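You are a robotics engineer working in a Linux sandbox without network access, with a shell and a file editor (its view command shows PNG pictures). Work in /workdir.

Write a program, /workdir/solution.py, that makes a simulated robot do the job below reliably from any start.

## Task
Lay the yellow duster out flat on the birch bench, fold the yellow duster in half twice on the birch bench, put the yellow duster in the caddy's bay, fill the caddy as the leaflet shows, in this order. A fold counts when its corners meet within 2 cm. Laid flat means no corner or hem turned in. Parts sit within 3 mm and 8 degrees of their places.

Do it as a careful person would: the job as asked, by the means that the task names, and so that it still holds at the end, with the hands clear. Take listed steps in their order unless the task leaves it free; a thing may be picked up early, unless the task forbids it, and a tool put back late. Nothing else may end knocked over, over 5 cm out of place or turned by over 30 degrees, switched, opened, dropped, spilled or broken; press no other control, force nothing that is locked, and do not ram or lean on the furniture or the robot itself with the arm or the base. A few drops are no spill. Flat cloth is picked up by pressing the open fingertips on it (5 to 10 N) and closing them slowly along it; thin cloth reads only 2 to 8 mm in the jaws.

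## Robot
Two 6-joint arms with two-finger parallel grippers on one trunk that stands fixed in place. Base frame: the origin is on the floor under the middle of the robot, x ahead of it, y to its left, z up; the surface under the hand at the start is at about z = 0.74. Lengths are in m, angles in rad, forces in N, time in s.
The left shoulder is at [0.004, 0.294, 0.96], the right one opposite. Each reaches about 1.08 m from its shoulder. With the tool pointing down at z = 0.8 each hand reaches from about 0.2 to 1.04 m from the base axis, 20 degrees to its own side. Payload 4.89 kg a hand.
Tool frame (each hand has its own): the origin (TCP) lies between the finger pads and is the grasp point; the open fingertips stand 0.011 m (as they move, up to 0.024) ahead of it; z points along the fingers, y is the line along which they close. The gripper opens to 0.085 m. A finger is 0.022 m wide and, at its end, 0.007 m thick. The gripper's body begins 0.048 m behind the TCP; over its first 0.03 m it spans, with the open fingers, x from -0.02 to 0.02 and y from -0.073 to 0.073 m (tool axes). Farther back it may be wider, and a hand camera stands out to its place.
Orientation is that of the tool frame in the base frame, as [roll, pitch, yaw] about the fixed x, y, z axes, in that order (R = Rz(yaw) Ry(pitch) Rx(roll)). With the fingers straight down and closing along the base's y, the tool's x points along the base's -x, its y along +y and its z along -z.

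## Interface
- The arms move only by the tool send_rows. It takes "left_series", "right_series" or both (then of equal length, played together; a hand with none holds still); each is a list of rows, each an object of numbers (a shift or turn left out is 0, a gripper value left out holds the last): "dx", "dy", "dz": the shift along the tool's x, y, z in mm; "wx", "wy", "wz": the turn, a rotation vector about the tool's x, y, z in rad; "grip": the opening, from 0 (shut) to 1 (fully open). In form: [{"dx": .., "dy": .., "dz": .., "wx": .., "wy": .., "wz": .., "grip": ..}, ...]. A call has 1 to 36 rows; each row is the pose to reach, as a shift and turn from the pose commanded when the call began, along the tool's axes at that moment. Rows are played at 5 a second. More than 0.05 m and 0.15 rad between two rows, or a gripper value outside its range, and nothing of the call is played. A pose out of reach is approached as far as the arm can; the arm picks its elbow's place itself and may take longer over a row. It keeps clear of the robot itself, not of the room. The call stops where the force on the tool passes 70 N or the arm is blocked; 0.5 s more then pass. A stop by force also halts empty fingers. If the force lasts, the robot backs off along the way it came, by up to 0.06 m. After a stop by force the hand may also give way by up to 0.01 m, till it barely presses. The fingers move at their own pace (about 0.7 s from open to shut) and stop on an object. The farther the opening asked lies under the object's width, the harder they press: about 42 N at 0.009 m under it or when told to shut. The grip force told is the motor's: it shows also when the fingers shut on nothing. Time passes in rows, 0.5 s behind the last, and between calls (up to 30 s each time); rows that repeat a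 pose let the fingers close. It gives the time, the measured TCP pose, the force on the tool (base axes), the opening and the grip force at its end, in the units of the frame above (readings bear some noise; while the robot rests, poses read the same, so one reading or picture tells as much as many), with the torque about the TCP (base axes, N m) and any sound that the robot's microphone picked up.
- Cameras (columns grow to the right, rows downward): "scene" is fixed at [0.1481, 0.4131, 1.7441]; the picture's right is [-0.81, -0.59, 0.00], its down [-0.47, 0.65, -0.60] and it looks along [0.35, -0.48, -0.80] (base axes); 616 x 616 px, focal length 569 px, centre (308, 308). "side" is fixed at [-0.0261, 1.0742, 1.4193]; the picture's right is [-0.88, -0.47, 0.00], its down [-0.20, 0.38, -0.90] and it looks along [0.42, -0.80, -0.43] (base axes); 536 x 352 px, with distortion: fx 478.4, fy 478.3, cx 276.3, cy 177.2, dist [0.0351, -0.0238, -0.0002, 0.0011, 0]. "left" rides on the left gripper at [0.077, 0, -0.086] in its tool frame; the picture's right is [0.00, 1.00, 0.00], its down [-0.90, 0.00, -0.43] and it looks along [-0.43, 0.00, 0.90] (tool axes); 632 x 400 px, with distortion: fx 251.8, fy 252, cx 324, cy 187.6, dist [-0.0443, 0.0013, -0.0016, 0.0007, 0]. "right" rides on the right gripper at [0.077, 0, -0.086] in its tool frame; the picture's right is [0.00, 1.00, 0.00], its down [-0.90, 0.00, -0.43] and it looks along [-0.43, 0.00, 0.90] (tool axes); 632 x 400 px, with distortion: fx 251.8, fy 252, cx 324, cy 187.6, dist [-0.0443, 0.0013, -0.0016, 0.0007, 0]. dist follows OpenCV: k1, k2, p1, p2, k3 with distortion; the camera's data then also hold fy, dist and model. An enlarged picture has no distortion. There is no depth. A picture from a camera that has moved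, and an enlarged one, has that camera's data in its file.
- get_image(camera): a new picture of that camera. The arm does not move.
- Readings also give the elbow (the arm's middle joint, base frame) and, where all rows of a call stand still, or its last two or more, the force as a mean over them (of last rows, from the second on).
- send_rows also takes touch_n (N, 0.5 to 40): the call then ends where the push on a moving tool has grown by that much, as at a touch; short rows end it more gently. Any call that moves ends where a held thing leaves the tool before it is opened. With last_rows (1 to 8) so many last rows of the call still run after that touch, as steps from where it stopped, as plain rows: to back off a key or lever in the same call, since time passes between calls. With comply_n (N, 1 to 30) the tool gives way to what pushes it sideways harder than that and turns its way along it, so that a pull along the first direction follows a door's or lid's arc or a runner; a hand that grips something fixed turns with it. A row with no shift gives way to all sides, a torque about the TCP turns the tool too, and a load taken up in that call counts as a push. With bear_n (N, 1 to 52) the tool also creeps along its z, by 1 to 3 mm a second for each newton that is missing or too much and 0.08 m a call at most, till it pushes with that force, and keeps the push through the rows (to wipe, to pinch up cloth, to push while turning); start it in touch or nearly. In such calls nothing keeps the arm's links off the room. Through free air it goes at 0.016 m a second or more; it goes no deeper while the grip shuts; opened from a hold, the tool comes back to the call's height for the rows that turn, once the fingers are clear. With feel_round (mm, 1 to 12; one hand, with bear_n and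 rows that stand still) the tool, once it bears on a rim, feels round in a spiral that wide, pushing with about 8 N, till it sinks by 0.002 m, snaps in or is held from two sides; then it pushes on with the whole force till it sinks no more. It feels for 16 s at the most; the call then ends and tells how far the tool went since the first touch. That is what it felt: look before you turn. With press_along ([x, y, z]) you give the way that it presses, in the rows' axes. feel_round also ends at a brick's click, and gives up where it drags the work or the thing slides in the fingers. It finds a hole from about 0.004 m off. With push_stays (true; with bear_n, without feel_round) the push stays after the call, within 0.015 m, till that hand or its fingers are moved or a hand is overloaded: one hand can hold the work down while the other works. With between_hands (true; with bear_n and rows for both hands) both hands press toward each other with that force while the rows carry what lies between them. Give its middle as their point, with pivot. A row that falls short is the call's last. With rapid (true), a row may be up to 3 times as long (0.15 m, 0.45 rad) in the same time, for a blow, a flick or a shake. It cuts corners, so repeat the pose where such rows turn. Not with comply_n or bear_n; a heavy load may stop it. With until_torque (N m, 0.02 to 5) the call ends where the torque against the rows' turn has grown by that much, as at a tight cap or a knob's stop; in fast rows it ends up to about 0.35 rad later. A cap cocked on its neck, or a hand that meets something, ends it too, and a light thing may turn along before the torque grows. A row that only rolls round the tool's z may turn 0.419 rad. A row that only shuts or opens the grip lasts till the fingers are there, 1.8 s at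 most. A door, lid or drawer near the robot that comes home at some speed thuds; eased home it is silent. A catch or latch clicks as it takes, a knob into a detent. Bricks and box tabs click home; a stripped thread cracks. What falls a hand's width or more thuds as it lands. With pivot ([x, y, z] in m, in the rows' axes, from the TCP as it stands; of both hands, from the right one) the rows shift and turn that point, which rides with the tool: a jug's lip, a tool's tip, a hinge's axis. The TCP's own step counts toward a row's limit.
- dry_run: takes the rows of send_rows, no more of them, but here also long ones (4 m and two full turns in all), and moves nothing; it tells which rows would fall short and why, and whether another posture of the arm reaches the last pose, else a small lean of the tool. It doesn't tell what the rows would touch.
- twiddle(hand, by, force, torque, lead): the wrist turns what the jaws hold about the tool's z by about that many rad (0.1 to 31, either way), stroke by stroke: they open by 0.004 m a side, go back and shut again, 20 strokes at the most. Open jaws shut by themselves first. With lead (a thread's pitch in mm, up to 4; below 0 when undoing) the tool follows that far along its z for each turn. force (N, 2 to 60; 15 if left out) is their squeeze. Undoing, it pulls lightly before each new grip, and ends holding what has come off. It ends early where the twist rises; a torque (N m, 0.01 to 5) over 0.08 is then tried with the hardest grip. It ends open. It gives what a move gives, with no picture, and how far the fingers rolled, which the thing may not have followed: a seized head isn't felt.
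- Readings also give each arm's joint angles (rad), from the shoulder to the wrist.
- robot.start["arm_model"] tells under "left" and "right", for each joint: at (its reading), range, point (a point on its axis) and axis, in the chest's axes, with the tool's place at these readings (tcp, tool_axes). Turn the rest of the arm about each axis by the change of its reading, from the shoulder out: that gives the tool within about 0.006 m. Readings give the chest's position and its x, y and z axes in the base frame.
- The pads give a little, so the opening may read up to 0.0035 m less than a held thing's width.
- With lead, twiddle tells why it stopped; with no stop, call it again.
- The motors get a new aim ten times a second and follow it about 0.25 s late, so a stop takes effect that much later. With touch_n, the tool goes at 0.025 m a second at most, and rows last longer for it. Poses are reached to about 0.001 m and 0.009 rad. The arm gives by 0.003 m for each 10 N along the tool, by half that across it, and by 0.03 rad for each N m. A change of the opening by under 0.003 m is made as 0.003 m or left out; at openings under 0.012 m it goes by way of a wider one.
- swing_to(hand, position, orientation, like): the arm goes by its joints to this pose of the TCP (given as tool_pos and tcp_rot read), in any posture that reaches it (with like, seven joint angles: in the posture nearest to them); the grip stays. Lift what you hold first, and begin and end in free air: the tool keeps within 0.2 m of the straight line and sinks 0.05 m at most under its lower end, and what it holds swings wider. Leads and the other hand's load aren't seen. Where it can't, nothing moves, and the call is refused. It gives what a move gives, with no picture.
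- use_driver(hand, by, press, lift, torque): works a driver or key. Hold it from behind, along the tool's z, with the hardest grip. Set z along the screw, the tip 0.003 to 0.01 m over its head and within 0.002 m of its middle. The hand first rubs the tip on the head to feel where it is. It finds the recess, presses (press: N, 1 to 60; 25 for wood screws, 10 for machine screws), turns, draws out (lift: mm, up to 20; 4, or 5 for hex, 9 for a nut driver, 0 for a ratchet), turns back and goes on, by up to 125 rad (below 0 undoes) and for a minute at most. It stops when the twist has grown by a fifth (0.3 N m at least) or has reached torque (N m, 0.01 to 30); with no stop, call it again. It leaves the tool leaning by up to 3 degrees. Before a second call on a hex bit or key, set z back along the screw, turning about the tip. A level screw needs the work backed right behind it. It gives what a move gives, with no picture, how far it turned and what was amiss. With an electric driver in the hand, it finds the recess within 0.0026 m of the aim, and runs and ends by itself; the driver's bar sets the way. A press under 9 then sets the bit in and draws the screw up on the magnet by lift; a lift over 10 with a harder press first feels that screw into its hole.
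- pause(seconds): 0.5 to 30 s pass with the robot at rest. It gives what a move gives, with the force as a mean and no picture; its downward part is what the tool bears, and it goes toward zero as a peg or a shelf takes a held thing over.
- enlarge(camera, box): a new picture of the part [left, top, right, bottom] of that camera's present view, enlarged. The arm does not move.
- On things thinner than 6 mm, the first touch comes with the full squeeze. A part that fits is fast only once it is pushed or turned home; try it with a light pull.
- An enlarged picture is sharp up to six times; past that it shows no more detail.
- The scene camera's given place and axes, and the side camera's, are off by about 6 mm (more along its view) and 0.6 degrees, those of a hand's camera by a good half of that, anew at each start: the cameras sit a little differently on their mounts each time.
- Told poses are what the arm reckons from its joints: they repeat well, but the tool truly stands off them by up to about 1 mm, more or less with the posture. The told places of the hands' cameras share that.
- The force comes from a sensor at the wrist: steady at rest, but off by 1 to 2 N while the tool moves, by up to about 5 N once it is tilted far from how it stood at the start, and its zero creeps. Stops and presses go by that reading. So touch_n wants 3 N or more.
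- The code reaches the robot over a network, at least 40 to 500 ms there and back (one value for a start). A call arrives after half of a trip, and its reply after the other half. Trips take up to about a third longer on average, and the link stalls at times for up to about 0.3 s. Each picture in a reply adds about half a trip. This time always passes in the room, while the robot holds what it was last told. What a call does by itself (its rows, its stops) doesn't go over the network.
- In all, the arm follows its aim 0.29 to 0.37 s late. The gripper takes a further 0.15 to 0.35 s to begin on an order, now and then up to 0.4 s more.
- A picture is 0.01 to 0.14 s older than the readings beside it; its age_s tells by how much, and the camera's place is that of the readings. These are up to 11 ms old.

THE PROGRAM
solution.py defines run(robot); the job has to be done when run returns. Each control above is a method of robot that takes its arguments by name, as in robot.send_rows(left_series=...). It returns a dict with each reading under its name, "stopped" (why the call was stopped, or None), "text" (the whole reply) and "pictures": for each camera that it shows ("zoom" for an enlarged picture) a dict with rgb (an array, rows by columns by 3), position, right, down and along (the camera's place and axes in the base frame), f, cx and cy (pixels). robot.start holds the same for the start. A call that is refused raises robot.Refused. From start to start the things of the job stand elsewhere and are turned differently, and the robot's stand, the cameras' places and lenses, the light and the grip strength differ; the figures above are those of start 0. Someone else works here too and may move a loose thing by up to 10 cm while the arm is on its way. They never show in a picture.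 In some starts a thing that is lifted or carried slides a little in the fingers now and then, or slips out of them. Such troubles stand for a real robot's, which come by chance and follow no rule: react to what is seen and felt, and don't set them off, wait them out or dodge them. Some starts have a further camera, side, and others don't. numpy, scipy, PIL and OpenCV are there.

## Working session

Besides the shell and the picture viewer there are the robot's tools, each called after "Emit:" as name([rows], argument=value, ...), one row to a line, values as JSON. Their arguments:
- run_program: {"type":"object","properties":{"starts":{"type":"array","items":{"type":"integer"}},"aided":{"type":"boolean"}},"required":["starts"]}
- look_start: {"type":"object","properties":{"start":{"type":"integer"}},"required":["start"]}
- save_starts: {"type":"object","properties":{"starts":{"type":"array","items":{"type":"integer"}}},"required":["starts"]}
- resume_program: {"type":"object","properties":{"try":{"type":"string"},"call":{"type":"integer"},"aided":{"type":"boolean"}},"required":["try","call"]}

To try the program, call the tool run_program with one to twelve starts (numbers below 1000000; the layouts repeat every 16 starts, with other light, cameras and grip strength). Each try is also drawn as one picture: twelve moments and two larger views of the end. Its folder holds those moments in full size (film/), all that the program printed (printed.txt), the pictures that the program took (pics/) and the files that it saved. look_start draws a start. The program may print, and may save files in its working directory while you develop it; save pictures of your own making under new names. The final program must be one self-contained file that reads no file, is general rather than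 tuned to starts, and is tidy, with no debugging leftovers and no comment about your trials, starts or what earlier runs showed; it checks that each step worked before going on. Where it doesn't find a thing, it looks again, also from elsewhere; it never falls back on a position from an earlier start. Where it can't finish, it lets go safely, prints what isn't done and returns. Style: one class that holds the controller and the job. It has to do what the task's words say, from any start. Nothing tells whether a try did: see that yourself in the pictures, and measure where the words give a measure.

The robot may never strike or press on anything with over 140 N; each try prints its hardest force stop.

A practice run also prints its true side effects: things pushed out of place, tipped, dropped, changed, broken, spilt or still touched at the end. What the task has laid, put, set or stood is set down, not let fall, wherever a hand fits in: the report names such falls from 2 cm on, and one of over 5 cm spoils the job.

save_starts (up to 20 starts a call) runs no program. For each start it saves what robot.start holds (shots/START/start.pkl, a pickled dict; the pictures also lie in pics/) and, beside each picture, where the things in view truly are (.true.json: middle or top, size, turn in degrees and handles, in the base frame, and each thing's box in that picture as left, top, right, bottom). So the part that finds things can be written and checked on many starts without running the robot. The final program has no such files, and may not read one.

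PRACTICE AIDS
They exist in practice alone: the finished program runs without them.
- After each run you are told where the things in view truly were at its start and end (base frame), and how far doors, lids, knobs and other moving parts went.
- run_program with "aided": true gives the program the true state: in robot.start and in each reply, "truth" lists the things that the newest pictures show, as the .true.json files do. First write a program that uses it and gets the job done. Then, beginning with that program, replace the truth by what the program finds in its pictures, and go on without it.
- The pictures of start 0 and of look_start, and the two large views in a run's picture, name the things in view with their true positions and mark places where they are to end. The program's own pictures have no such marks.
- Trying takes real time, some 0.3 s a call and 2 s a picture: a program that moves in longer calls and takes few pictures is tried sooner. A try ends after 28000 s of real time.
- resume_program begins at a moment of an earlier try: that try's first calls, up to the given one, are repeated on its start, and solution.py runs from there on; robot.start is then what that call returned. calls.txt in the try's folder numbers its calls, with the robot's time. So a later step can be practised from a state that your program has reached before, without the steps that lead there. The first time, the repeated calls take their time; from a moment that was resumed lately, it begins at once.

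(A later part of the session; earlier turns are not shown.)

```bash
cd /workdir/dev; cat src/30_caddy.py src/50_ctl.py src/90_run.py devlib.py dv.py; cat ../mont.py
```

```text
# ---------------------------------------------------------------- the caddy

# The caddy's frame: origin in its middle, y from the sockets toward the bay.
CADDY_TOP = 0.7685
CADDY_HALF = (0.100, 0.165)
BAY_MIDDLE = (0.0, 0.0675)
BAY_FLOOR = 0.747
DOT_RADIUS = 0.0054
# The coloured dot before each socket, and how its tones differ from the wood's.
DOTS = {"pine": ((-0.076, -0.0765), (-0.02, -0.06, 0.55)),
        "cherry": ((-0.038, -0.0765), (-0.15, 0.36, 0.10)),
        "mahogany": ((0.0, -0.0765), (-0.38, 0.62, -0.38)),
        "walnut": ((0.038, -0.0765), (-0.45, 0.05, -0.20)),
        "ebony": ((0.076, -0.0765), (-0.80, -0.26, -0.38)),
        "clear": ((-0.048, -0.1505), (0.42, -0.22, -0.35)),
        "dark": ((0.0, -0.1505), (-0.28, -0.55, -0.15)),
        "gilt": ((0.048, -0.1505), (-0.15, 0.04, -0.90))}
DOT_PLACES = np.array([place for place, _ in DOTS.values()])
DOT_TONES = np.array([tone for _, tone in DOTS.values()])


def on_caddy(caddy, local, z=CADDY_TOP):
    return at_height(caddy[:2] + turned(local, caddy[2]), z)


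def likeness(contrast, expected):
    """From 0 to 1: how well a difference of tones matches the expected one."""
    along = contrast @ expected / length(expected)
    return np.clip(along / (0.5 * length(expected)), 0, 1) * (along / (length(contrast) + 1e-6)) ** 4


def search_caddy(view, low, high):
    """The caddy's rough pose inside a rectangle of the bench, by the pattern of its dots, and their number."""
    step = 0.002
    grid = plan_grid(low, high, step)
    top = tones(sample(view.rgb, project(view, at_height(grid, CADDY_TOP))))
    ring = np.abs(length(plan_grid((-5, -5), (6, 6), 1)) - 4.2) < 0.6
    around = np.stack([ndimage.median_filter(top[..., k], footprint=ring) for k in range(3)], -1)
    contrast = cv2.GaussianBlur(top, (0, 0), 0.8) - around
    maps = [cv2.copyMakeBorder(cv2.GaussianBlur(cv2.dilate(likeness(contrast, tone), np.ones((2, 2))), (0, 0), 0.7),
                               40, 40, 40, 40, cv2.BORDER_CONSTANT) for tone in DOT_TONES]
    middle = DOT_PLACES.mean(0)
    best = (-1.0, None)
    for yaw in np.radians(np.arange(0, 360, 2)):
        shifts = np.round(turned(DOT_PLACES - middle, yaw) / step).astype(int) + 40
        total = sum(m[i:i + len(grid), j:j + grid.shape[1]] for m, (i, j) in zip(maps, shifts))
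        cell = np.unravel_index(np.argmax(total), total.shape)
        if total[cell] > best[0]:
            best = (total[cell], np.array([*(grid[cell] - step / 2 - turned(middle, yaw)), yaw]))
    return best[1], best[0]


def sight_dots(view, caddy):
    """The numbers and the pixel places of those dots that the view shows whole, near where they are expected."""
    rays = way(np.linspace(0, 2 * np.pi, 32, endpoint=False))
    radii = np.arange(0.0015, 0.0095, 0.0002)
    shifts = plan_grid((-0.005, -0.005), (0.0051, 0.0051), 0.001).reshape(-1, 2)
    found = []
    for number, (middle, expected) in enumerate(zip(on_caddy(caddy, DOT_PLACES)[:, :2], DOT_TONES)):
        def tones_at(places):
            return tones(sample(view.rgb, project(view, at_height(places, CADDY_TOP))))

        def rim_likeness(places):
            inside, outside = (tones_at(places[..., None, :] + rays * r) for r in (0.0038, 0.007))
            return likeness(inside - outside, expected).mean(-1)

        middle = middle + shifts[np.argmax(rim_likeness(middle + shifts))]
        for _ in range(3):
            profile = tones_at(middle + rays[:, None] * radii[:, None]) @ expected
            fall = np.maximum(-ndimage.gaussian_filter1d(profile, 2, axis=1, order=1, mode="nearest"), 0)
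            fall = (fall * np.exp(-((radii - DOT_RADIUS) / 0.003) ** 2)) ** 4 + 1e-20
            rim = fall @ radii / fall.sum(1)
            design, weights = np.column_stack([rays, np.ones(32)]), np.ones(32)
            for _ in range(4):
                fit = np.linalg.lstsq(design * weights[:, None], rim * weights, rcond=None)[0]
                weights = 1 / np.hypot(1, (rim - design @ fit) / 0.0002)
            middle = middle + fit[:2]
        round_enough = np.mean(np.abs(rim - design @ fit) < 0.0006) > 0.75 and abs(fit[2] - DOT_RADIUS) < 0.0008
        if round_enough and rim_likeness(middle) > 0.5:
            found.append((number, project(view, at_height(middle, CADDY_TOP))))
    return [number for number, _ in found], np.array([pixel for _, pixel in found]).reshape(-1, 2)


def fit_caddy(sightings, caddy, mount=None):
    """Fit the caddy's pose to sightings (view, dot numbers, pixels); given a mount, the camera's error too.

    Returns the pose, the mount and the typical miss in m.
    """
    def misses(values):
        result = []
        for view, numbers, pixels in sightings:
            view = view if mount is None else mounted(view, values[3:])
            dots = on_caddy(values[:3], DOT_PLACES[numbers])
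            depth = (dots - view.eye) @ view.axes[2]
            result.append(((project(view, dots) - pixels) * depth[:, None] / view.focal[0]).ravel())
        return np.concatenate(result)

    def costs(values):
        prior = [] if mount is None else values[3:] / np.repeat([0.004, 0.007], 3)
        return np.concatenate([misses(values) / 0.0003, prior])

    first = caddy if mount is None else np.concatenate([caddy, mount])
    values = optimize.least_squares(costs, first, loss="soft_l1", x_scale=0.001).x
    return values[:3], values[3:], np.sqrt(np.mean(misses(values) ** 2))


class CaddyJob:
    """Controls the two arms and does the job with them."""

    def __init__(self, robot):
        self.robot = robot
        self.reading = dict(robot.start)
        chest = np.array(self.reading["chest axes"]).T
        self.shoulder = {hand: self.reading["chest position"] + chest @ robot.start["arm_model"][hand]["point"][0]
                         for hand in HANDS}
        self.aim = {hand: self.measured(hand) for hand in HANDS}
        self.aim_known = dict.fromkeys(HANDS, True)
        self.opening = dict.fromkeys(HANDS, OPEN)
        self.mount = {hand: np.zeros(6) for hand in HANDS}
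        self.corner = None          # the bench's near right corner
        self.caddy = None           # x, y and yaw
        self.blocks = []            # boxes (centre, yaw, half sizes) round things that stay where they are
        self.parts = []

    # ------------------------------------------------------------ moving

    def measured(self, hand):
        axes = Rotation.from_euler("xyz", self.reading[hand + "_tcp_rot"]).as_matrix()
        return self.unwound(hand, pose_from(self.reading[hand + "_tool_pos"], axes))

    def force(self, hand):
        return np.array(self.reading[hand + "_contact_force"])

    def width(self, hand):
        return self.reading[hand + "_grip_width"]

    def unwound(self, hand, poses):
        """The same poses, with yaw counted from the middle of the wrist's range."""
        poses = np.array(poses, float)
        out = (poses[..., :3] - 0.242 * axes_of(poses)[..., 2] - self.shoulder[hand])[..., :2]
        pan = heading(out) + np.sign(self.shoulder[hand][1]) * np.arcsin(np.minimum(0.134 / length(out), 1))
        poses[..., 3] = pan + wrap(poses[..., 3] - pan)
        return poses

    def play(self, rows, grips=None, **options):
        """Send each hand through its poses, one a row; tells why the robot stopped early, if it did."""
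        count = len(next(iter(rows.values())))
        for first in range(0, count, 36):
            series = {}
            for hand, poses in rows.items():
                poses = np.asarray(poses)[first:first + 36]
                axes = axes_of(self.aim[hand])
                steps = np.hstack([(poses[:, :3] - self.aim[hand][:3]) @ axes * 1000,
                                   Rotation.from_matrix(axes.T @ axes_of(poses)).as_rotvec()])
                series[hand + "_series"] = [dict(zip(("dx", "dy", "dz", "wx", "wy", "wz"), step))
                                            for step in steps.tolist()]
                if grips is not None:
                    for row, opening in zip(series[hand + "_series"], grips[first:first + 36]):
                        row["grip"] = float(np.clip(opening / OPEN, 0, 1))
                        self.opening[hand] = opening
                self.aim[hand] = poses[-1].copy()
            reply = self.robot.send_rows(**series, **options)
            self.reading.update(reply)
            for hand in rows:
                cut_short = reply["stopped"] or "bear_n" in options or hand + " hand out of reach" in reply["text"]
                if cut_short or not self.aim_known[hand]:
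                    self.aim[hand] = self.measured(hand)
                    self.aim_known[hand] = not cut_short and length(self.force(hand)) < 3
            if reply["stopped"]:
                return reply["stopped"]
        return None

    def rows_through(self, goals, speed):
        """Rows that lead each hand through its waypoints, all in step, easing in and out."""
        ways = {hand: np.vstack([self.aim[hand], self.unwound(hand, np.atleast_2d(poses))])
                for hand, poses in goals.items()}
        legs = [np.diff(points, axis=0) for points in ways.values()]
        spans = np.max([np.maximum(length(leg[:, :3]) / speed, (np.abs(leg[:, 3]) + length(leg[:, 4:])) / 0.72)
                        for leg in legs], 0) + 1e-6
        knots = np.concatenate([[0], np.cumsum(spans)])
        count = int(np.ceil(knots[-1] * 5))
        pace = np.array([0.5] + [1.0] * (count - 1) + [0.5]) if count > 2 else np.ones(count)
        times = np.cumsum(pace) / pace.sum() * knots[-1]
        return {hand: np.stack([np.interp(times, knots, column) for column in points.T], 1)
                for hand, points in ways.items()}

    def move(self, goals, speed=0.24, grip=None, **options):
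        rows = self.rows_through(goals, speed)
        count = len(next(iter(rows.values())))
        return self.play(rows, None if grip is None else [grip] * count, **options)

    def set_grip(self, hands, openings, **options):
        """Work the fingers through these openings while the hands stand still."""
        return self.play({hand: [self.aim[hand]] * len(openings) for hand in hands}, openings, **options)

    # ------------------------------------------------------------ looking

    def look(self, hand, at=None):
        """A picture from a hand's camera; given points, an enlarged one that just shows them."""
        if at is None:
            picture = self.robot.get_image(camera=hand)["pictures"][hand]
        else:
            whole = self.camera_of(hand)
            pixels = project(whole, at)
            size = np.array(whole.rgb.shape[1::-1])
            low, high = pixels.min(0), pixels.max(0)
            half = size / 2 * np.clip(np.max((high - low) / size), 1 / 6, 1)
            middle = np.clip((low + high) / 2, half, size - half)
            box = np.round([*(middle - half), *(middle + half)]).astype(int).tolist()
            picture = self.robot.enlarge(camera=hand, box=box)["pictures"]["zoom"]
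        view = view_from(picture)
        view.hand, view.pose, view.opening = hand, self.measured(hand), self.width(hand)
        return mounted(view, self.mount[hand])

    def camera_of(self, hand, pose=None):
        """The hand's camera as it would stand at a pose."""
        view, start = view_from(self.robot.start["pictures"][hand]), self.robot.start
        first = Rotation.from_euler("xyz", start[hand + "_tcp_rot"]).as_matrix()
        pose = self.aim[hand] if pose is None else pose
        change = axes_of(pose) @ first.T
        view.told_eye = pose[:3] + change @ (view.told_eye - start[hand + "_tool_pos"])
        view.told_axes = view.told_axes @ change.T
        return mounted(view, self.mount[hand])

    @staticmethod
    def viewpoint(target, distance, yaw, slant=(0.0, 0.0)):
        """The pose that has the target in the clear part of the picture, seen along a slant from above."""
        axes = axes_of(pose_of(target, yaw, slant))
        axes = axes @ Rotation.from_rotvec([0, 0.2, 0]).as_matrix()
        sight = axes_of(pose_of(target, yaw, slant))[:, 2]
        return pose_from(target - distance * sight - axes @ [0.077, 0, -0.086], axes)


def run(robot):
    CaddyJob(robot).run()


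import pickle, time
np.set_printoptions(precision=4,suppress=True,linewidth=200)
class Spy:
    "wraps the robot: logs calls, keeps the truth"
    def __init__(s,robot):
        s._r=robot; s.start=robot.start; s.Refused=robot.Refused; s.truth=robot.start.get('truth'); s.n=0; s.f=open('log.txt','a',buffering=1); s.t=0
    def __getattr__(s,k):
        f=getattr(s._r,k)
        def g(**kw):
            r=f(**kw); s.n+=1; s.t=r.get('time_s',s.t)
            if r.get('truth'): s.truth=r['truth']
            odd=[l[:170] for l in r['text'].split('\n') if not l.startswith(('left_','right_','chest','time_s','left joints','right joints','taken','stops so far')) and ' times; it has' not in l]
            if odd: s.log('   !',k,odd)
            return r
        return g
    def log(s,*a): print(f'[{s.n} {s.t:.0f}]',*a,file=s.f)
    def thing(s,n):
        t=[t for t in (s.truth or []) if n in t['name']]
        return t[0] if t else None
class Dev(CaddyJob):
    def __init__(s,robot):
        super().__init__(Spy(robot)); s.k=0; s.log=s.robot.log; s.tag=''
    def look(s,hand,at=None):
        v=super().look(hand,at); s.k+=1
        d={k:x for k,x in vars(v).items() if isinstance(x,(np.ndarray,tuple,str,float)) and (k=='rgb' or np.size(x)<100)}
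        d['rgb']=cv2.imencode('.png',v.rgb)[1]; d['truth']=s.robot.truth; d['call']=s.robot.n; d['tag']=s.tag
        pickle.dump(d,open('view%03d.pkl'%s.k,'wb')); return v
    def cl(s,tag=''):
        t=s.robot.thing('duster')
        if t: s.log(tag,'duster',t['own_corners'],t['lies_open'],t['top_z'])
    def st(s,h,tag=''): s.log(tag,h,s.measured(h),'err',(s.measured(h)-s.aim[h])[:3]*1000,'F',s.force(h),'w',s.width(h))
from lib import *
import pickle,glob,sys,json,time
sys.path.append('/workdir'); from mont import mont
np.set_printoptions(precision=4,suppress=True,linewidth=200)
def lv(f,mount=np.zeros(6)):
    d=pickle.load(open(f,'rb')); d['rgb']=cv2.imdecode(d['rgb'],1); d['file']=f
    v=SimpleNamespace(**d)
    return v if mount is None else mounted(v,mount)
def views(d,tag=None,mount=None):
    V=[lv(f,mount) for f in sorted(glob.glob(f'/workdir/runs/{d}/view*.pkl'))]
    return [v for v in V if tag is None or v.tag==tag]
def bgr(v): return np.ascontiguousarray((v.rgb if hasattr(v,'rgb') else v)[...,::-1])
def thing(v,n):
    t=[t for t in v.truth if n in t['name']]; return t[0] if t else None
def show(ims,cols,labels=None,out='a',maxw=1900):
    w=max(i.shape[1] for i in ims); mont(ims,cols,f'/workdir/v/{out}.png',min(1,maxw/cols/w),labels)
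import sys,cv2,numpy as np
def mont(files,cols,out,scale=1.0,labels=None):
    ims=[cv2.imread(f) if isinstance(f,str) else f for f in files]
    ims=[cv2.resize(i,None,fx=scale,fy=scale,interpolation=cv2.INTER_AREA if scale<1 else cv2.INTER_CUBIC) for i in ims]
    h=max(i.shape[0] for i in ims);w=max(i.shape[1] for i in ims)
    rows=(len(ims)+cols-1)//cols
    M=np.zeros((rows*h,cols*w,3),np.uint8)
    for k,i in enumerate(ims):
        r,c=divmod(k,cols);M[r*h:r*h+i.shape[0],c*w:c*w+i.shape[1]]=i
        l=labels[k] if labels else (files[k][-28:] if isinstance(files[k],str) else str(k))
        cv2.putText(M,l,(c*w+3,r*h+14),0,0.45,(0,0,0),3);cv2.putText(M,l,(c*w+3,r*h+14),0,0.45,(0,255,255),1)
    cv2.imwrite(out,M)
if __name__=='__main__':
    mont(sys.argv[4:],int(sys.argv[2]),sys.argv[1],float(sys.argv[3]))
```

```bash
cd /workdir/dev; cat base.py cl0.py e3.py | head -300; cat ../shots/0/pics/*scene.true.json | head -c 3500; ls ../shots/0/pics
```

```text
import numpy as np, cv2, json, pickle
from scipy.spatial.transform import Rotation as Rot
np.set_printoptions(precision=4,suppress=True,linewidth=160)
A=np.array
def unit(v): v=np.asarray(v,float); return v/np.linalg.norm(v)
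def rotv(v): return Rot.from_rotvec(v).as_matrix()
def rz(a): return rotv([0,0,a])
DOWN=np.diag([-1.,1,-1])
def down(yaw=0,pitch=0,roll=0):
    "yaw 0: camera on the robot side; pitch>0: fingers point away from the camera side"
    return rz(yaw)@rotv([0,-pitch,0])@rotv([roll,0,0])@DOWN
class Cam:
    def __init__(s,p):
        s.rgb=p.get('rgb'); s.pos=A(p['position'],float)
        R=A([p['right'],p['down'],p['along']],float); u,_,vt=np.linalg.svd(R); s.R=u@vt
        s.K=A([[p['f'],0,p['cx']],[0,p.get('fy',p['f']),p['cy']],[0,0,1.]]); s.dist=A(p.get('dist',[0]*5),float)
    def proj(s,P):
        P=np.asarray(P,float); c=(P-s.pos)@s.R.T; x=c[...,0]/c[...,2]; y=c[...,1]/c[...,2]
        k1,k2,p1,p2,k3=s.dist; r2=x*x+y*y; g=1+r2*(k1+r2*(k2+r2*k3))
        u=x*g+2*p1*x*y+p2*(r2+2*x*x); v=y*g+p1*(r2+2*y*y)+2*p2*x*y
        return np.stack([u*s.K[0,0]+s.K[0,2]-.5,v*s.K[1,1]+s.K[1,2]-.5],-1)
    def ray(s,uv):
        uv=np.asarray(uv,float)+.5; n=cv2.undistortPoints(uv.reshape(-1,1,2),s.K,s.dist).reshape(uv.shape)
        d=np.concatenate([n,np.ones(n.shape[:-1]+(1,))],-1)@s.R; return d/np.linalg.norm(d,axis=-1,keepdims=True)
    def hit(s,uv,z):
        d=s.ray(uv); return s.pos+d*((z-s.pos[2])/d[...,2])[...,None]
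    def top(s,x0,x1,y0,y1,z,res=0.001):
        X,Y=np.meshgrid(np.arange(x1,x0,-res),np.arange(y1,y0,-res),indexing='ij')
        uv=s.proj(np.stack([X,Y,np.full_like(X,z)],-1)).astype(np.float32)
        return cv2.remap(s.rgb,uv[...,0],uv[...,1],cv2.INTER_LINEAR)
def load(f):
    p=json.load(open(f.replace('.png','.json'))); p['rgb']=cv2.imread(f)[...,::-1].copy(); return Cam(p)
class Ctl:
    def __init__(s,robot):
        s.robot=robot; s.r=dict(robot.start); s.cmd={}; s.truth=robot.start.get('truth'); s.n=0
        for h in('left','right'): s.cmd[h]=s.pose(h)
    def pose(s,h): return A(s.r[h+'_tool_pos'],float),Rot.from_euler('xyz',s.r[h+'_tcp_rot']).as_matrix()
    def take(s,r):
        s.n+=1
        s.r.update(r)
        if r.get('truth'): s.truth=r['truth']
        return r
    def thing(s,n): return [t for t in s.truth if n in t['name']][0]
    def play(s,paths,**kw):
        "paths: hand -> list of (p,R,grip)"
        n=max(len(v) for v in paths.values()); r=None
        for i in range(0,n,36):
            args={}
            for h,v in paths.items():
                v=v+[v[-1]]*(n-len(v)); p0,R0=s.cmd[h]; rows=[]
                for p,R,g in v[i:i+36]:
                    d=R0.T@(p-p0)*1000; w=Rot.from_matrix(R0.T@R).as_rotvec()
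                    row=dict(zip(('dx','dy','dz','wx','wy','wz'),map(float,[*d,*w])))
                    if g is not None: row['grip']=float(np.clip(g/0.085,0,1))
                    rows.append(row)
                args[h+'_series']=rows; s.cmd[h]=(p,R)
            r=s.take(s.robot.send_rows(**args,**kw))
            if r['stopped'] or 'bear_n' in kw or 'short' in r['text']:
                print('  note',s.n,r['stopped'],[l[:150] for l in r['text'].split('\n') if not l.startswith(('left_','right_','chest','time_s','left joints','right joints','stopped'))])
                for h in paths: s.cmd[h]=s.pose(h)
                if r['stopped']: break
        return r
    def line(s,a,b,v=0.2,w=0.6,g=None,n=None):
        (p0,R0),(p1,R1)=a,b; rv=Rot.from_matrix(R0.T@R1).as_rotvec()
        n=n or max(1,int(np.ceil(max(np.linalg.norm(p1-p0)/v,np.linalg.norm(rv)/w)*5)))
        return [(p0+(p1-p0)*t,R0@rotv(rv*t),g) for t in np.arange(1,n+1)/n]
    def go(s,h,p=None,R=None,g=None,v=0.2,w=0.6,**kw):
        p0,R0=s.cmd[h]; p=p0 if p is None else A(p,float); R=R0 if R is None else R
        return s.play({h:s.line((p0,R0),(p,R),v,w,g)},**kw)
    def go2(s,L,Rr,v=0.2,g=None,**kw):
        T={'left':L,'right':Rr}; T={h:(A(t[0],float),s.cmd[h][1] if t[1] is None else t[1]) for h,t in T.items()}
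        n=max(len(s.line(s.cmd[h],T[h],v)) for h in T)
        return s.play({h:s.line(s.cmd[h],T[h],g=g,n=n) for h in T},**kw)
    def rel(s,h,d,**kw): return s.go(h,s.cmd[h][0]+A(d),**kw)
    def grip(s,h,g,n=1): return s.play({h:[(*s.cmd[h],g)]*n})
    def pic(s,c): return Cam(s.take(s.robot.get_image(camera=c))['pictures'][c])
    def zoom(s,c,box): return Cam(s.take(s.robot.enlarge(camera=c,box=[int(b) for b in box]))['pictures']['zoom'])
    def st(s,h,tag=''):
        print(s.n,tag,'t',s.r['time_s'],h,s.r[h+'_tool_pos'],'err',s.pose(h)[0]-s.cmd[h][0],'F',s.r[h+'_contact_force'],'w',s.r[h+'_grip_width'],s.r[h+'_gripper_force'])
    def cl(s,tag=''):
        t=s.thing('duster'); print(s.n,tag,'duster',t['centre'],t['own_corners'],t['lies_open'],t['top_z'])
from scipy import ndimage as ndi
TZ=0.74
def tip(w): return 0.011+np.sqrt(0.0575**2-(w/2-0.0055)**2)-0.044
def wrap(a): return (a+np.pi)%(2*np.pi)-np.pi
BOX=(0.22,0.95,-0.05,0.75)
def px(P): P=np.asarray(P); return np.stack([(BOX[3]-P[...,1])*1000,(BOX[1]-P[...,0])*1000],-1)
def xy(u): u=np.asarray(u); return np.stack([BOX[1]-u[...,1]/1000,BOX[3]-u[...,0]/1000],-1)
def cloth_mask(cam):
    T=cam.top(*BOX,0.743); L=np.log(cv2.GaussianBlur(T.astype(np.float32),(0,0),0.8)+4)
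    v=L[...,0]-L[...,1]; w=L[...,1]-L[...,2]-v
    m=((w>np.median(w[T.max(2)>60])+0.28)&(v>0)&(T.max(2)>12)).astype(np.uint8)
    m=cv2.morphologyEx(m,cv2.MORPH_CLOSE,np.ones((3,3)))
    n,lab,st,_=cv2.connectedComponentsWithStats(m); k=1+np.argmax(st[1:,4])
    return ndi.binary_fill_holes(lab==k),T
def inward(m,P,r=0.04):
    Q=xy(np.argwhere(m)[:,::-1]); Q=Q[np.linalg.norm(Q-P[:2],axis=1)<r]
    return unit(Q.mean(0)-P[:2]), len(Q)/(np.pi*(r*1000)**2)*360
SH={'left':A([0.06,0.42]),'right':A([0.06,-0.42])}
class Cl(Ctl):
    def play(s,paths,**kw):
        r=super().play(paths,**kw)
        return r
    def sync(s,*hs):
        for h in hs: s.cmd[h]=s.pose(h)
    def yaw(s,h):
        R=s.cmd[h][1]; return np.arctan2(-R[0,1],R[1,1])
    def turn(s,T,v=0.22,g=None,**kw):
        "T: hand -> (p,yaw,pitch)"
        S={}
        for h in T:
            p,R=s.cmd[h]; y=s.yaw(h); z=rz(-y)@R[:,2]; S[h]=(p,y,np.arctan2(z[0],-z[2]))
            ps=np.arctan2(*(p[:2]-SH[h])[::-1])+(0.25 if h=='left' else -0.25); S[h]=(p,ps+wrap(y-ps),S[h][2])
        n=max(int(np.ceil(5*max(np.linalg.norm(A(T[h][0])-S[h][0])/v,(abs(T[h][1]-S[h][1])+abs(T[h][2]-S[h][2]))/0.7,0.1))) for h in T)
        return s.play({h:[(S[h][0]+(A(T[h][0])-S[h][0])*t,down(S[h][1]+(T[h][1]-S[h][1])*t,S[h][2]+(T[h][2]-S[h][2])*t),g) for t in np.arange(1,n+1)/n] for h in T},**kw)
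    def look(s,x=0.53,y=0.34,tag=''):
        s.turn({'left':([x+0.03,y,1.08],0,-0.3)},g=0.085); s.sync('left')
        cam=s.pic('left'); m,T=cloth_mask(cam); s.cl(tag)
        t=s.thing('duster'); s.k=getattr(s,'k',0)+1
        pickle.dump((m,T,t,cam.__dict__),open(f'look{s.k}.pkl','wb'))
        return m,A(t['own_corners'])
    def pinch(s,G,w0=0.045,F=7):
        "G: hand -> (xy,yaw,pitch)"
        s.turn({h:([*g[0],0.83],g[1],g[2]) for h,g in G.items()},g=w0)
        s.turn({h:(A([*g[0],TZ+0.004+0.011*abs(np.sin(g[2]))])-tip(w0)*down(g[1],g[2])[:,2],g[1],g[2]) for h,g in G.items()},v=0.1)
        s.play({h:[(*s.cmd[h],g) for g in [w0]*3+list(np.linspace(w0,0,9))+[0,0]] for h in G},bear_n=F)
        for h in G: s.st(h,'pinched')
        s.turn({h:(s.cmd[h][0]+[0,0,0.03],g[1],g[2]) for h,g in G.items()},v=0.1); s.sync(*G)
    def release(s,hs,w=0.03):
        s.play({h:[(*s.cmd[h],w)]*3 for h in hs})
        s.play({h:s.line(s.cmd[h],(s.cmd[h][0]+[0,0,0.07],s.cmd[h][1]),v=0.12) for h in hs})
def run(robot):
    j=Dev(robot); T=j.robot.thing
    b=T('bench')['top']; cd=T('finishing caddy'); c=np.array(cd['centre']); bay=np.array(T('bay')['top'])
    H=at_height(c+(c-bay)*1.3,0.769); sq=np.array([[a,e,0] for a in(-1,1) for e in(-1,1)])
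    j.tag='survey'
    j.move({'left':j.viewpoint(at_height([0.55,0.05],BENCH),0.5,0),'right':j.viewpoint(at_height([0.52,-0.33],BENCH),0.45,0)})
    j.look('left'); j.look('right')
    j.tag='cal'
    for yaw,sl in ((0,(0,0)),(1.8,(0.2,-0.2)),(-1.8,(0.2,-0.2))):
        j.move({'left':j.viewpoint(H,0.27,yaw-0.4,sl)}); j.look('left',H+sq*0.11)
    j.tag='survey'
    j.move({'left':j.viewpoint(at_height([0.55,0.4],BENCH),0.5,0)}); j.look('left')
    j.tag='cal'
    for yaw,sl in ((0,(0,0)),(1.8,(0.2,0.2)),(-1.8,(0.2,0.2))):
        j.move({'right':j.viewpoint(H,0.27,yaw+0.4,sl)}); j.look('right',H+sq*0.11)
    j.tag='parts'
    B=at_height([b[0]-0.2,b[1]-0.36],0.76)
    for yaw,sl in ((0,(0,0)),(0,(0.5,-0.1)),(0,(0,-0.55)),(0,(-0.3,-0.3))):
        j.move({'right':j.viewpoint(B,0.36,yaw,sl)}); j.look('right',B+sq*[0.2,0.17,0])
    j.tag='close'
    for t in [t for t in j.robot.truth if t['name'].split()[-1] in('bottle','jar','brush')][::3]:
        P=np.array(t['centre'])
        j.move({'right':j.viewpoint(P,0.25,0,(0.3,-0.3))}); j.look('right',P+sq*0.05)
{"time_s": 0.0, "things": [{"name": "yellow duster", "centre": [0.462, 0.335, 0.758], "corners": [[0.361, 0.349, 0.751], [0.391, 0.268, 0.77], [0.582, 0.291, 0.766], [0.567, 0.338, 0.741]], "top_z": 0.791, "own_corners": [[0.462, 0.3, 0.741], [0.361, 0.349, 0.751], [0.391, 0.268, 0.77], [0.593, 0.308, 0.741]], "lies_open": 0.29, "box": [140, 477, 224, 589]}, {"name": "birch bench", "top": [0.685, 0.07, 0.74], "size": [1.31, 0.81], "yaw": 90.0}, {"name": "caddy's bay", "top": [0.522, 0.105, 0.747], "size": [0.186, 0.182], "yaw": -40.0}, {"name": "finishing caddy", "centre": [0.479, 0.053, 0.754], "size": [0.2, 0.33, 0.029], "yaw": -40.0, "tilt": 0, "foot_top_z": [0.74, 0.769], "box": [249, 345, 380, 458]}, {"name": "pine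 stain bottle", "centre": [0.529, -0.273, 0.783], "size": [0.024, 0.024, 0.066], "yaw": -105.0, "tilt": 0, "foot_top_z": [0.75, 0.816], "box": [345, 267, 357, 293]}, {"name": "cherry stain bottle", "centre": [0.432, -0.406, 0.752], "size": [0.024, 0.024, 0.066], "yaw": 2.0, "tilt": 90, "foot_top_z": [0.736, 0.768], "box": [409, 258, 429, 283]}, {"name": "mahogany stain bottle", "centre": [0.37, -0.171, 0.783], "size": [0.024, 0.024, 0.066], "yaw": -170.0, "tilt": 0, "foot_top_z": [0.75, 0.816], "box": [383, 336, 398, 362]}, {"name": "walnut stain bottle", "centre": [0.302, -0.306, 0.752], "size": [0.024, 0.024, 0.066], "yaw": -90.0, "tilt": 90, "foot_top_z": [0.735, 0.768], "box": [434, 316, 467, 339]}, {"name": "ebony stain bottle", "centre": [0.435, -0.335, 0.783], "size": [0.024, 0.024, 0.066], "yaw": 110.0, "tilt": 0, "foot_top_z": [0.75, 0.816], "box": [396, 268, 410, 295]}, {"name": "clear wax jar", "centre": [0.374, -0.246, 0.772], "size": [0.039, 0.039, 0.045], "yaw": -3.0, "tilt": 0, "foot_top_z": [0.75, 0.795], "box": [397, 311, 418, 339]}, {"name": "dark wax jar", "centre": [0.51, -0.205, 0.772], "size": [0.039, 0.039, 0.045], "yaw": -90.0, "tilt": 0, "foot_top_z": [0.75, 0.795], "box": [332, 294, 351, 321]}, {"name": "gilt cream jar", "centre": [0.44, -0.27, 0.772], "size": [0.039, 0.039, 0.045], "yaw": -90.0, "tilt": 0, "foot_top_z": [0.75, 0.795], "box": [376, 289, 396, 316]}, {"name": "stubby wax brush", "centre": [0.58, -0.238, 0.81], "size": [0.012, 0.012, 0.121], "yaw": -90.0, "tilt": 0, "foot_top_z": [0.75, 0.871], "box": [320, 252, 326, 285]}, {"name": "stubby wax brush", "centre": [0.58, -0.302, 0.81], "size": [0.012, 0.012, 0.121], "yaw": -90.0, "tilt": 0, "foot_top_z": [0.75, 0.871], "box": [336, 233, 344, 267]}, {"name": "stain board", "centre": [0.475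, -0.27, 0.756], "size": [0.2, 0.27, 0.032], "yaw": -90.0, "tilt": 0, "foot_top_z": [0.74, 0.772], "box": [294, 247, 448, 367]}, {"name": "caddy leaflet", "centre": [0.799, 0.128, 0.873], "size": [0.42, 0.193, 0.265], "yaw": -97.0, "tilt": 0, "foot_top_z": [0.74, 1.005], "box": [0, 263, 240, 461]}]}000_left.json
000_left.png
000_left.true.json
000_right.json
000_right.png
000_right.true.json
000_scene.json
000_scene.png
000_scene.true.json
000_side.json
000_side.png
000_side.true.json
```

View /workdir/start0/pics/000_scene.png

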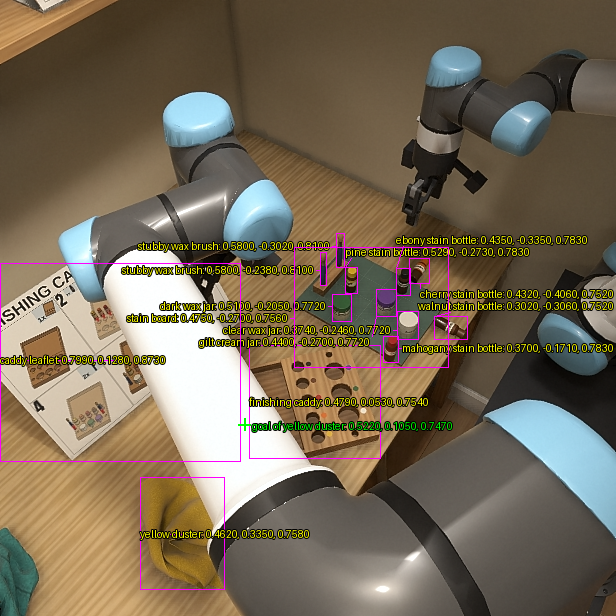

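```bash
cd /workdir/dev; ls ../runs; ls ../runs/005_start10 ../runs/005_start10/pics ../runs/00[1-4]*/pics | head -80; cat vl.py
```

```text
002_start4
003_start3
004_start3
005_start0
005_start1
005_start10
005_start2
005_start4
005_start7
006_start0
006_start3
006_start7
../runs/002_start4/pics:
000_left.json
000_left.png
000_right.json
000_right.png
000_scene.json
000_scene.png
000_side.json
000_side.png

../runs/003_start3/pics:
000_left.json
000_left.png
000_right.json
000_right.png
000_scene.json
000_scene.png
000_side.json
000_side.png
001_zoom.json
001_zoom.png
002_zoom.json
002_zoom.png
003_zoom.json
003_zoom.png
004_left.json
004_left.png
006_zoom.json
006_zoom.png

../runs/004_start3/pics:
000_left.json
000_left.png
000_right.json
000_right.png
000_scene.json
000_scene.png
000_side.json
000_side.png
002_left.json
002_left.png
003_zoom.json
003_zoom.png
006_left.json
006_left.png
009_left.json
009_left.png
012_left.json
012_left.png
014_left.json
014_left.png
017_scene.json
017_scene.png
018_side.json
018_side.png
020_right.json
020_right.png
023_right.json
023_right.png
027_scene.json
027_scene.png
028_side.json
028_side.png
034_left.json
034_left.png

../runs/005_start10:
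calls.txt
film
film.png
look1.pkl
look2.pkl
look3.pkl
look4.pkl
pics
printed.txt
solution.py

../runs/005_start10/pics:
000_left.json
from base import *
exec(open('cl0.py').read())
import sys,glob; sys.path.append('..'); from mont import mont
ims=[];lab=[];cols=int(sys.argv[1])
for d in sys.argv[2:]:
    fs=sorted(glob.glob(d+'/look*.pkl'),key=lambda f:(len(f),f))
    for f in fs:
        m,T,t,_=pickle.load(open(f,'rb')); im=T[...,::-1].copy()
        for k,p in enumerate(t['own_corners']):
            cv2.circle(im,tuple(px(p).astype(int)),4,(0,0,255) if p[2]<0.744 else (255,0,0),1); cv2.putText(im,str(k),tuple(px(p).astype(int)+5),0,0.45,(255,255,255),1)
        c=np.clip(np.argwhere(m).mean(0).astype(int),190,530)
        ims.append(im[c[0]-190:c[0]+190,c[1]-190:c[1]+190]); lab.append(f[-24:]+' %.2f'%t['lies_open'])
mont(ims,cols,'../v/a.png',min(1,1900/cols/380),lab)
```

```bash
cd /workdir; python3 mont.py v/a.png 2 1.3 runs/003_start3/pics/00{1,2,3,6}_zoom.png; cd dev; python3 vl.py 6 ../runs/005_start{0,1,10,2,4,7}; cp ../v/a.png ../v/b.png; cd ..;  python3 mont.py v/a.png 2 1.3 runs/003_start3/pics/00{1,2,3,6}_zoom.png
```

```text
(no output)
```

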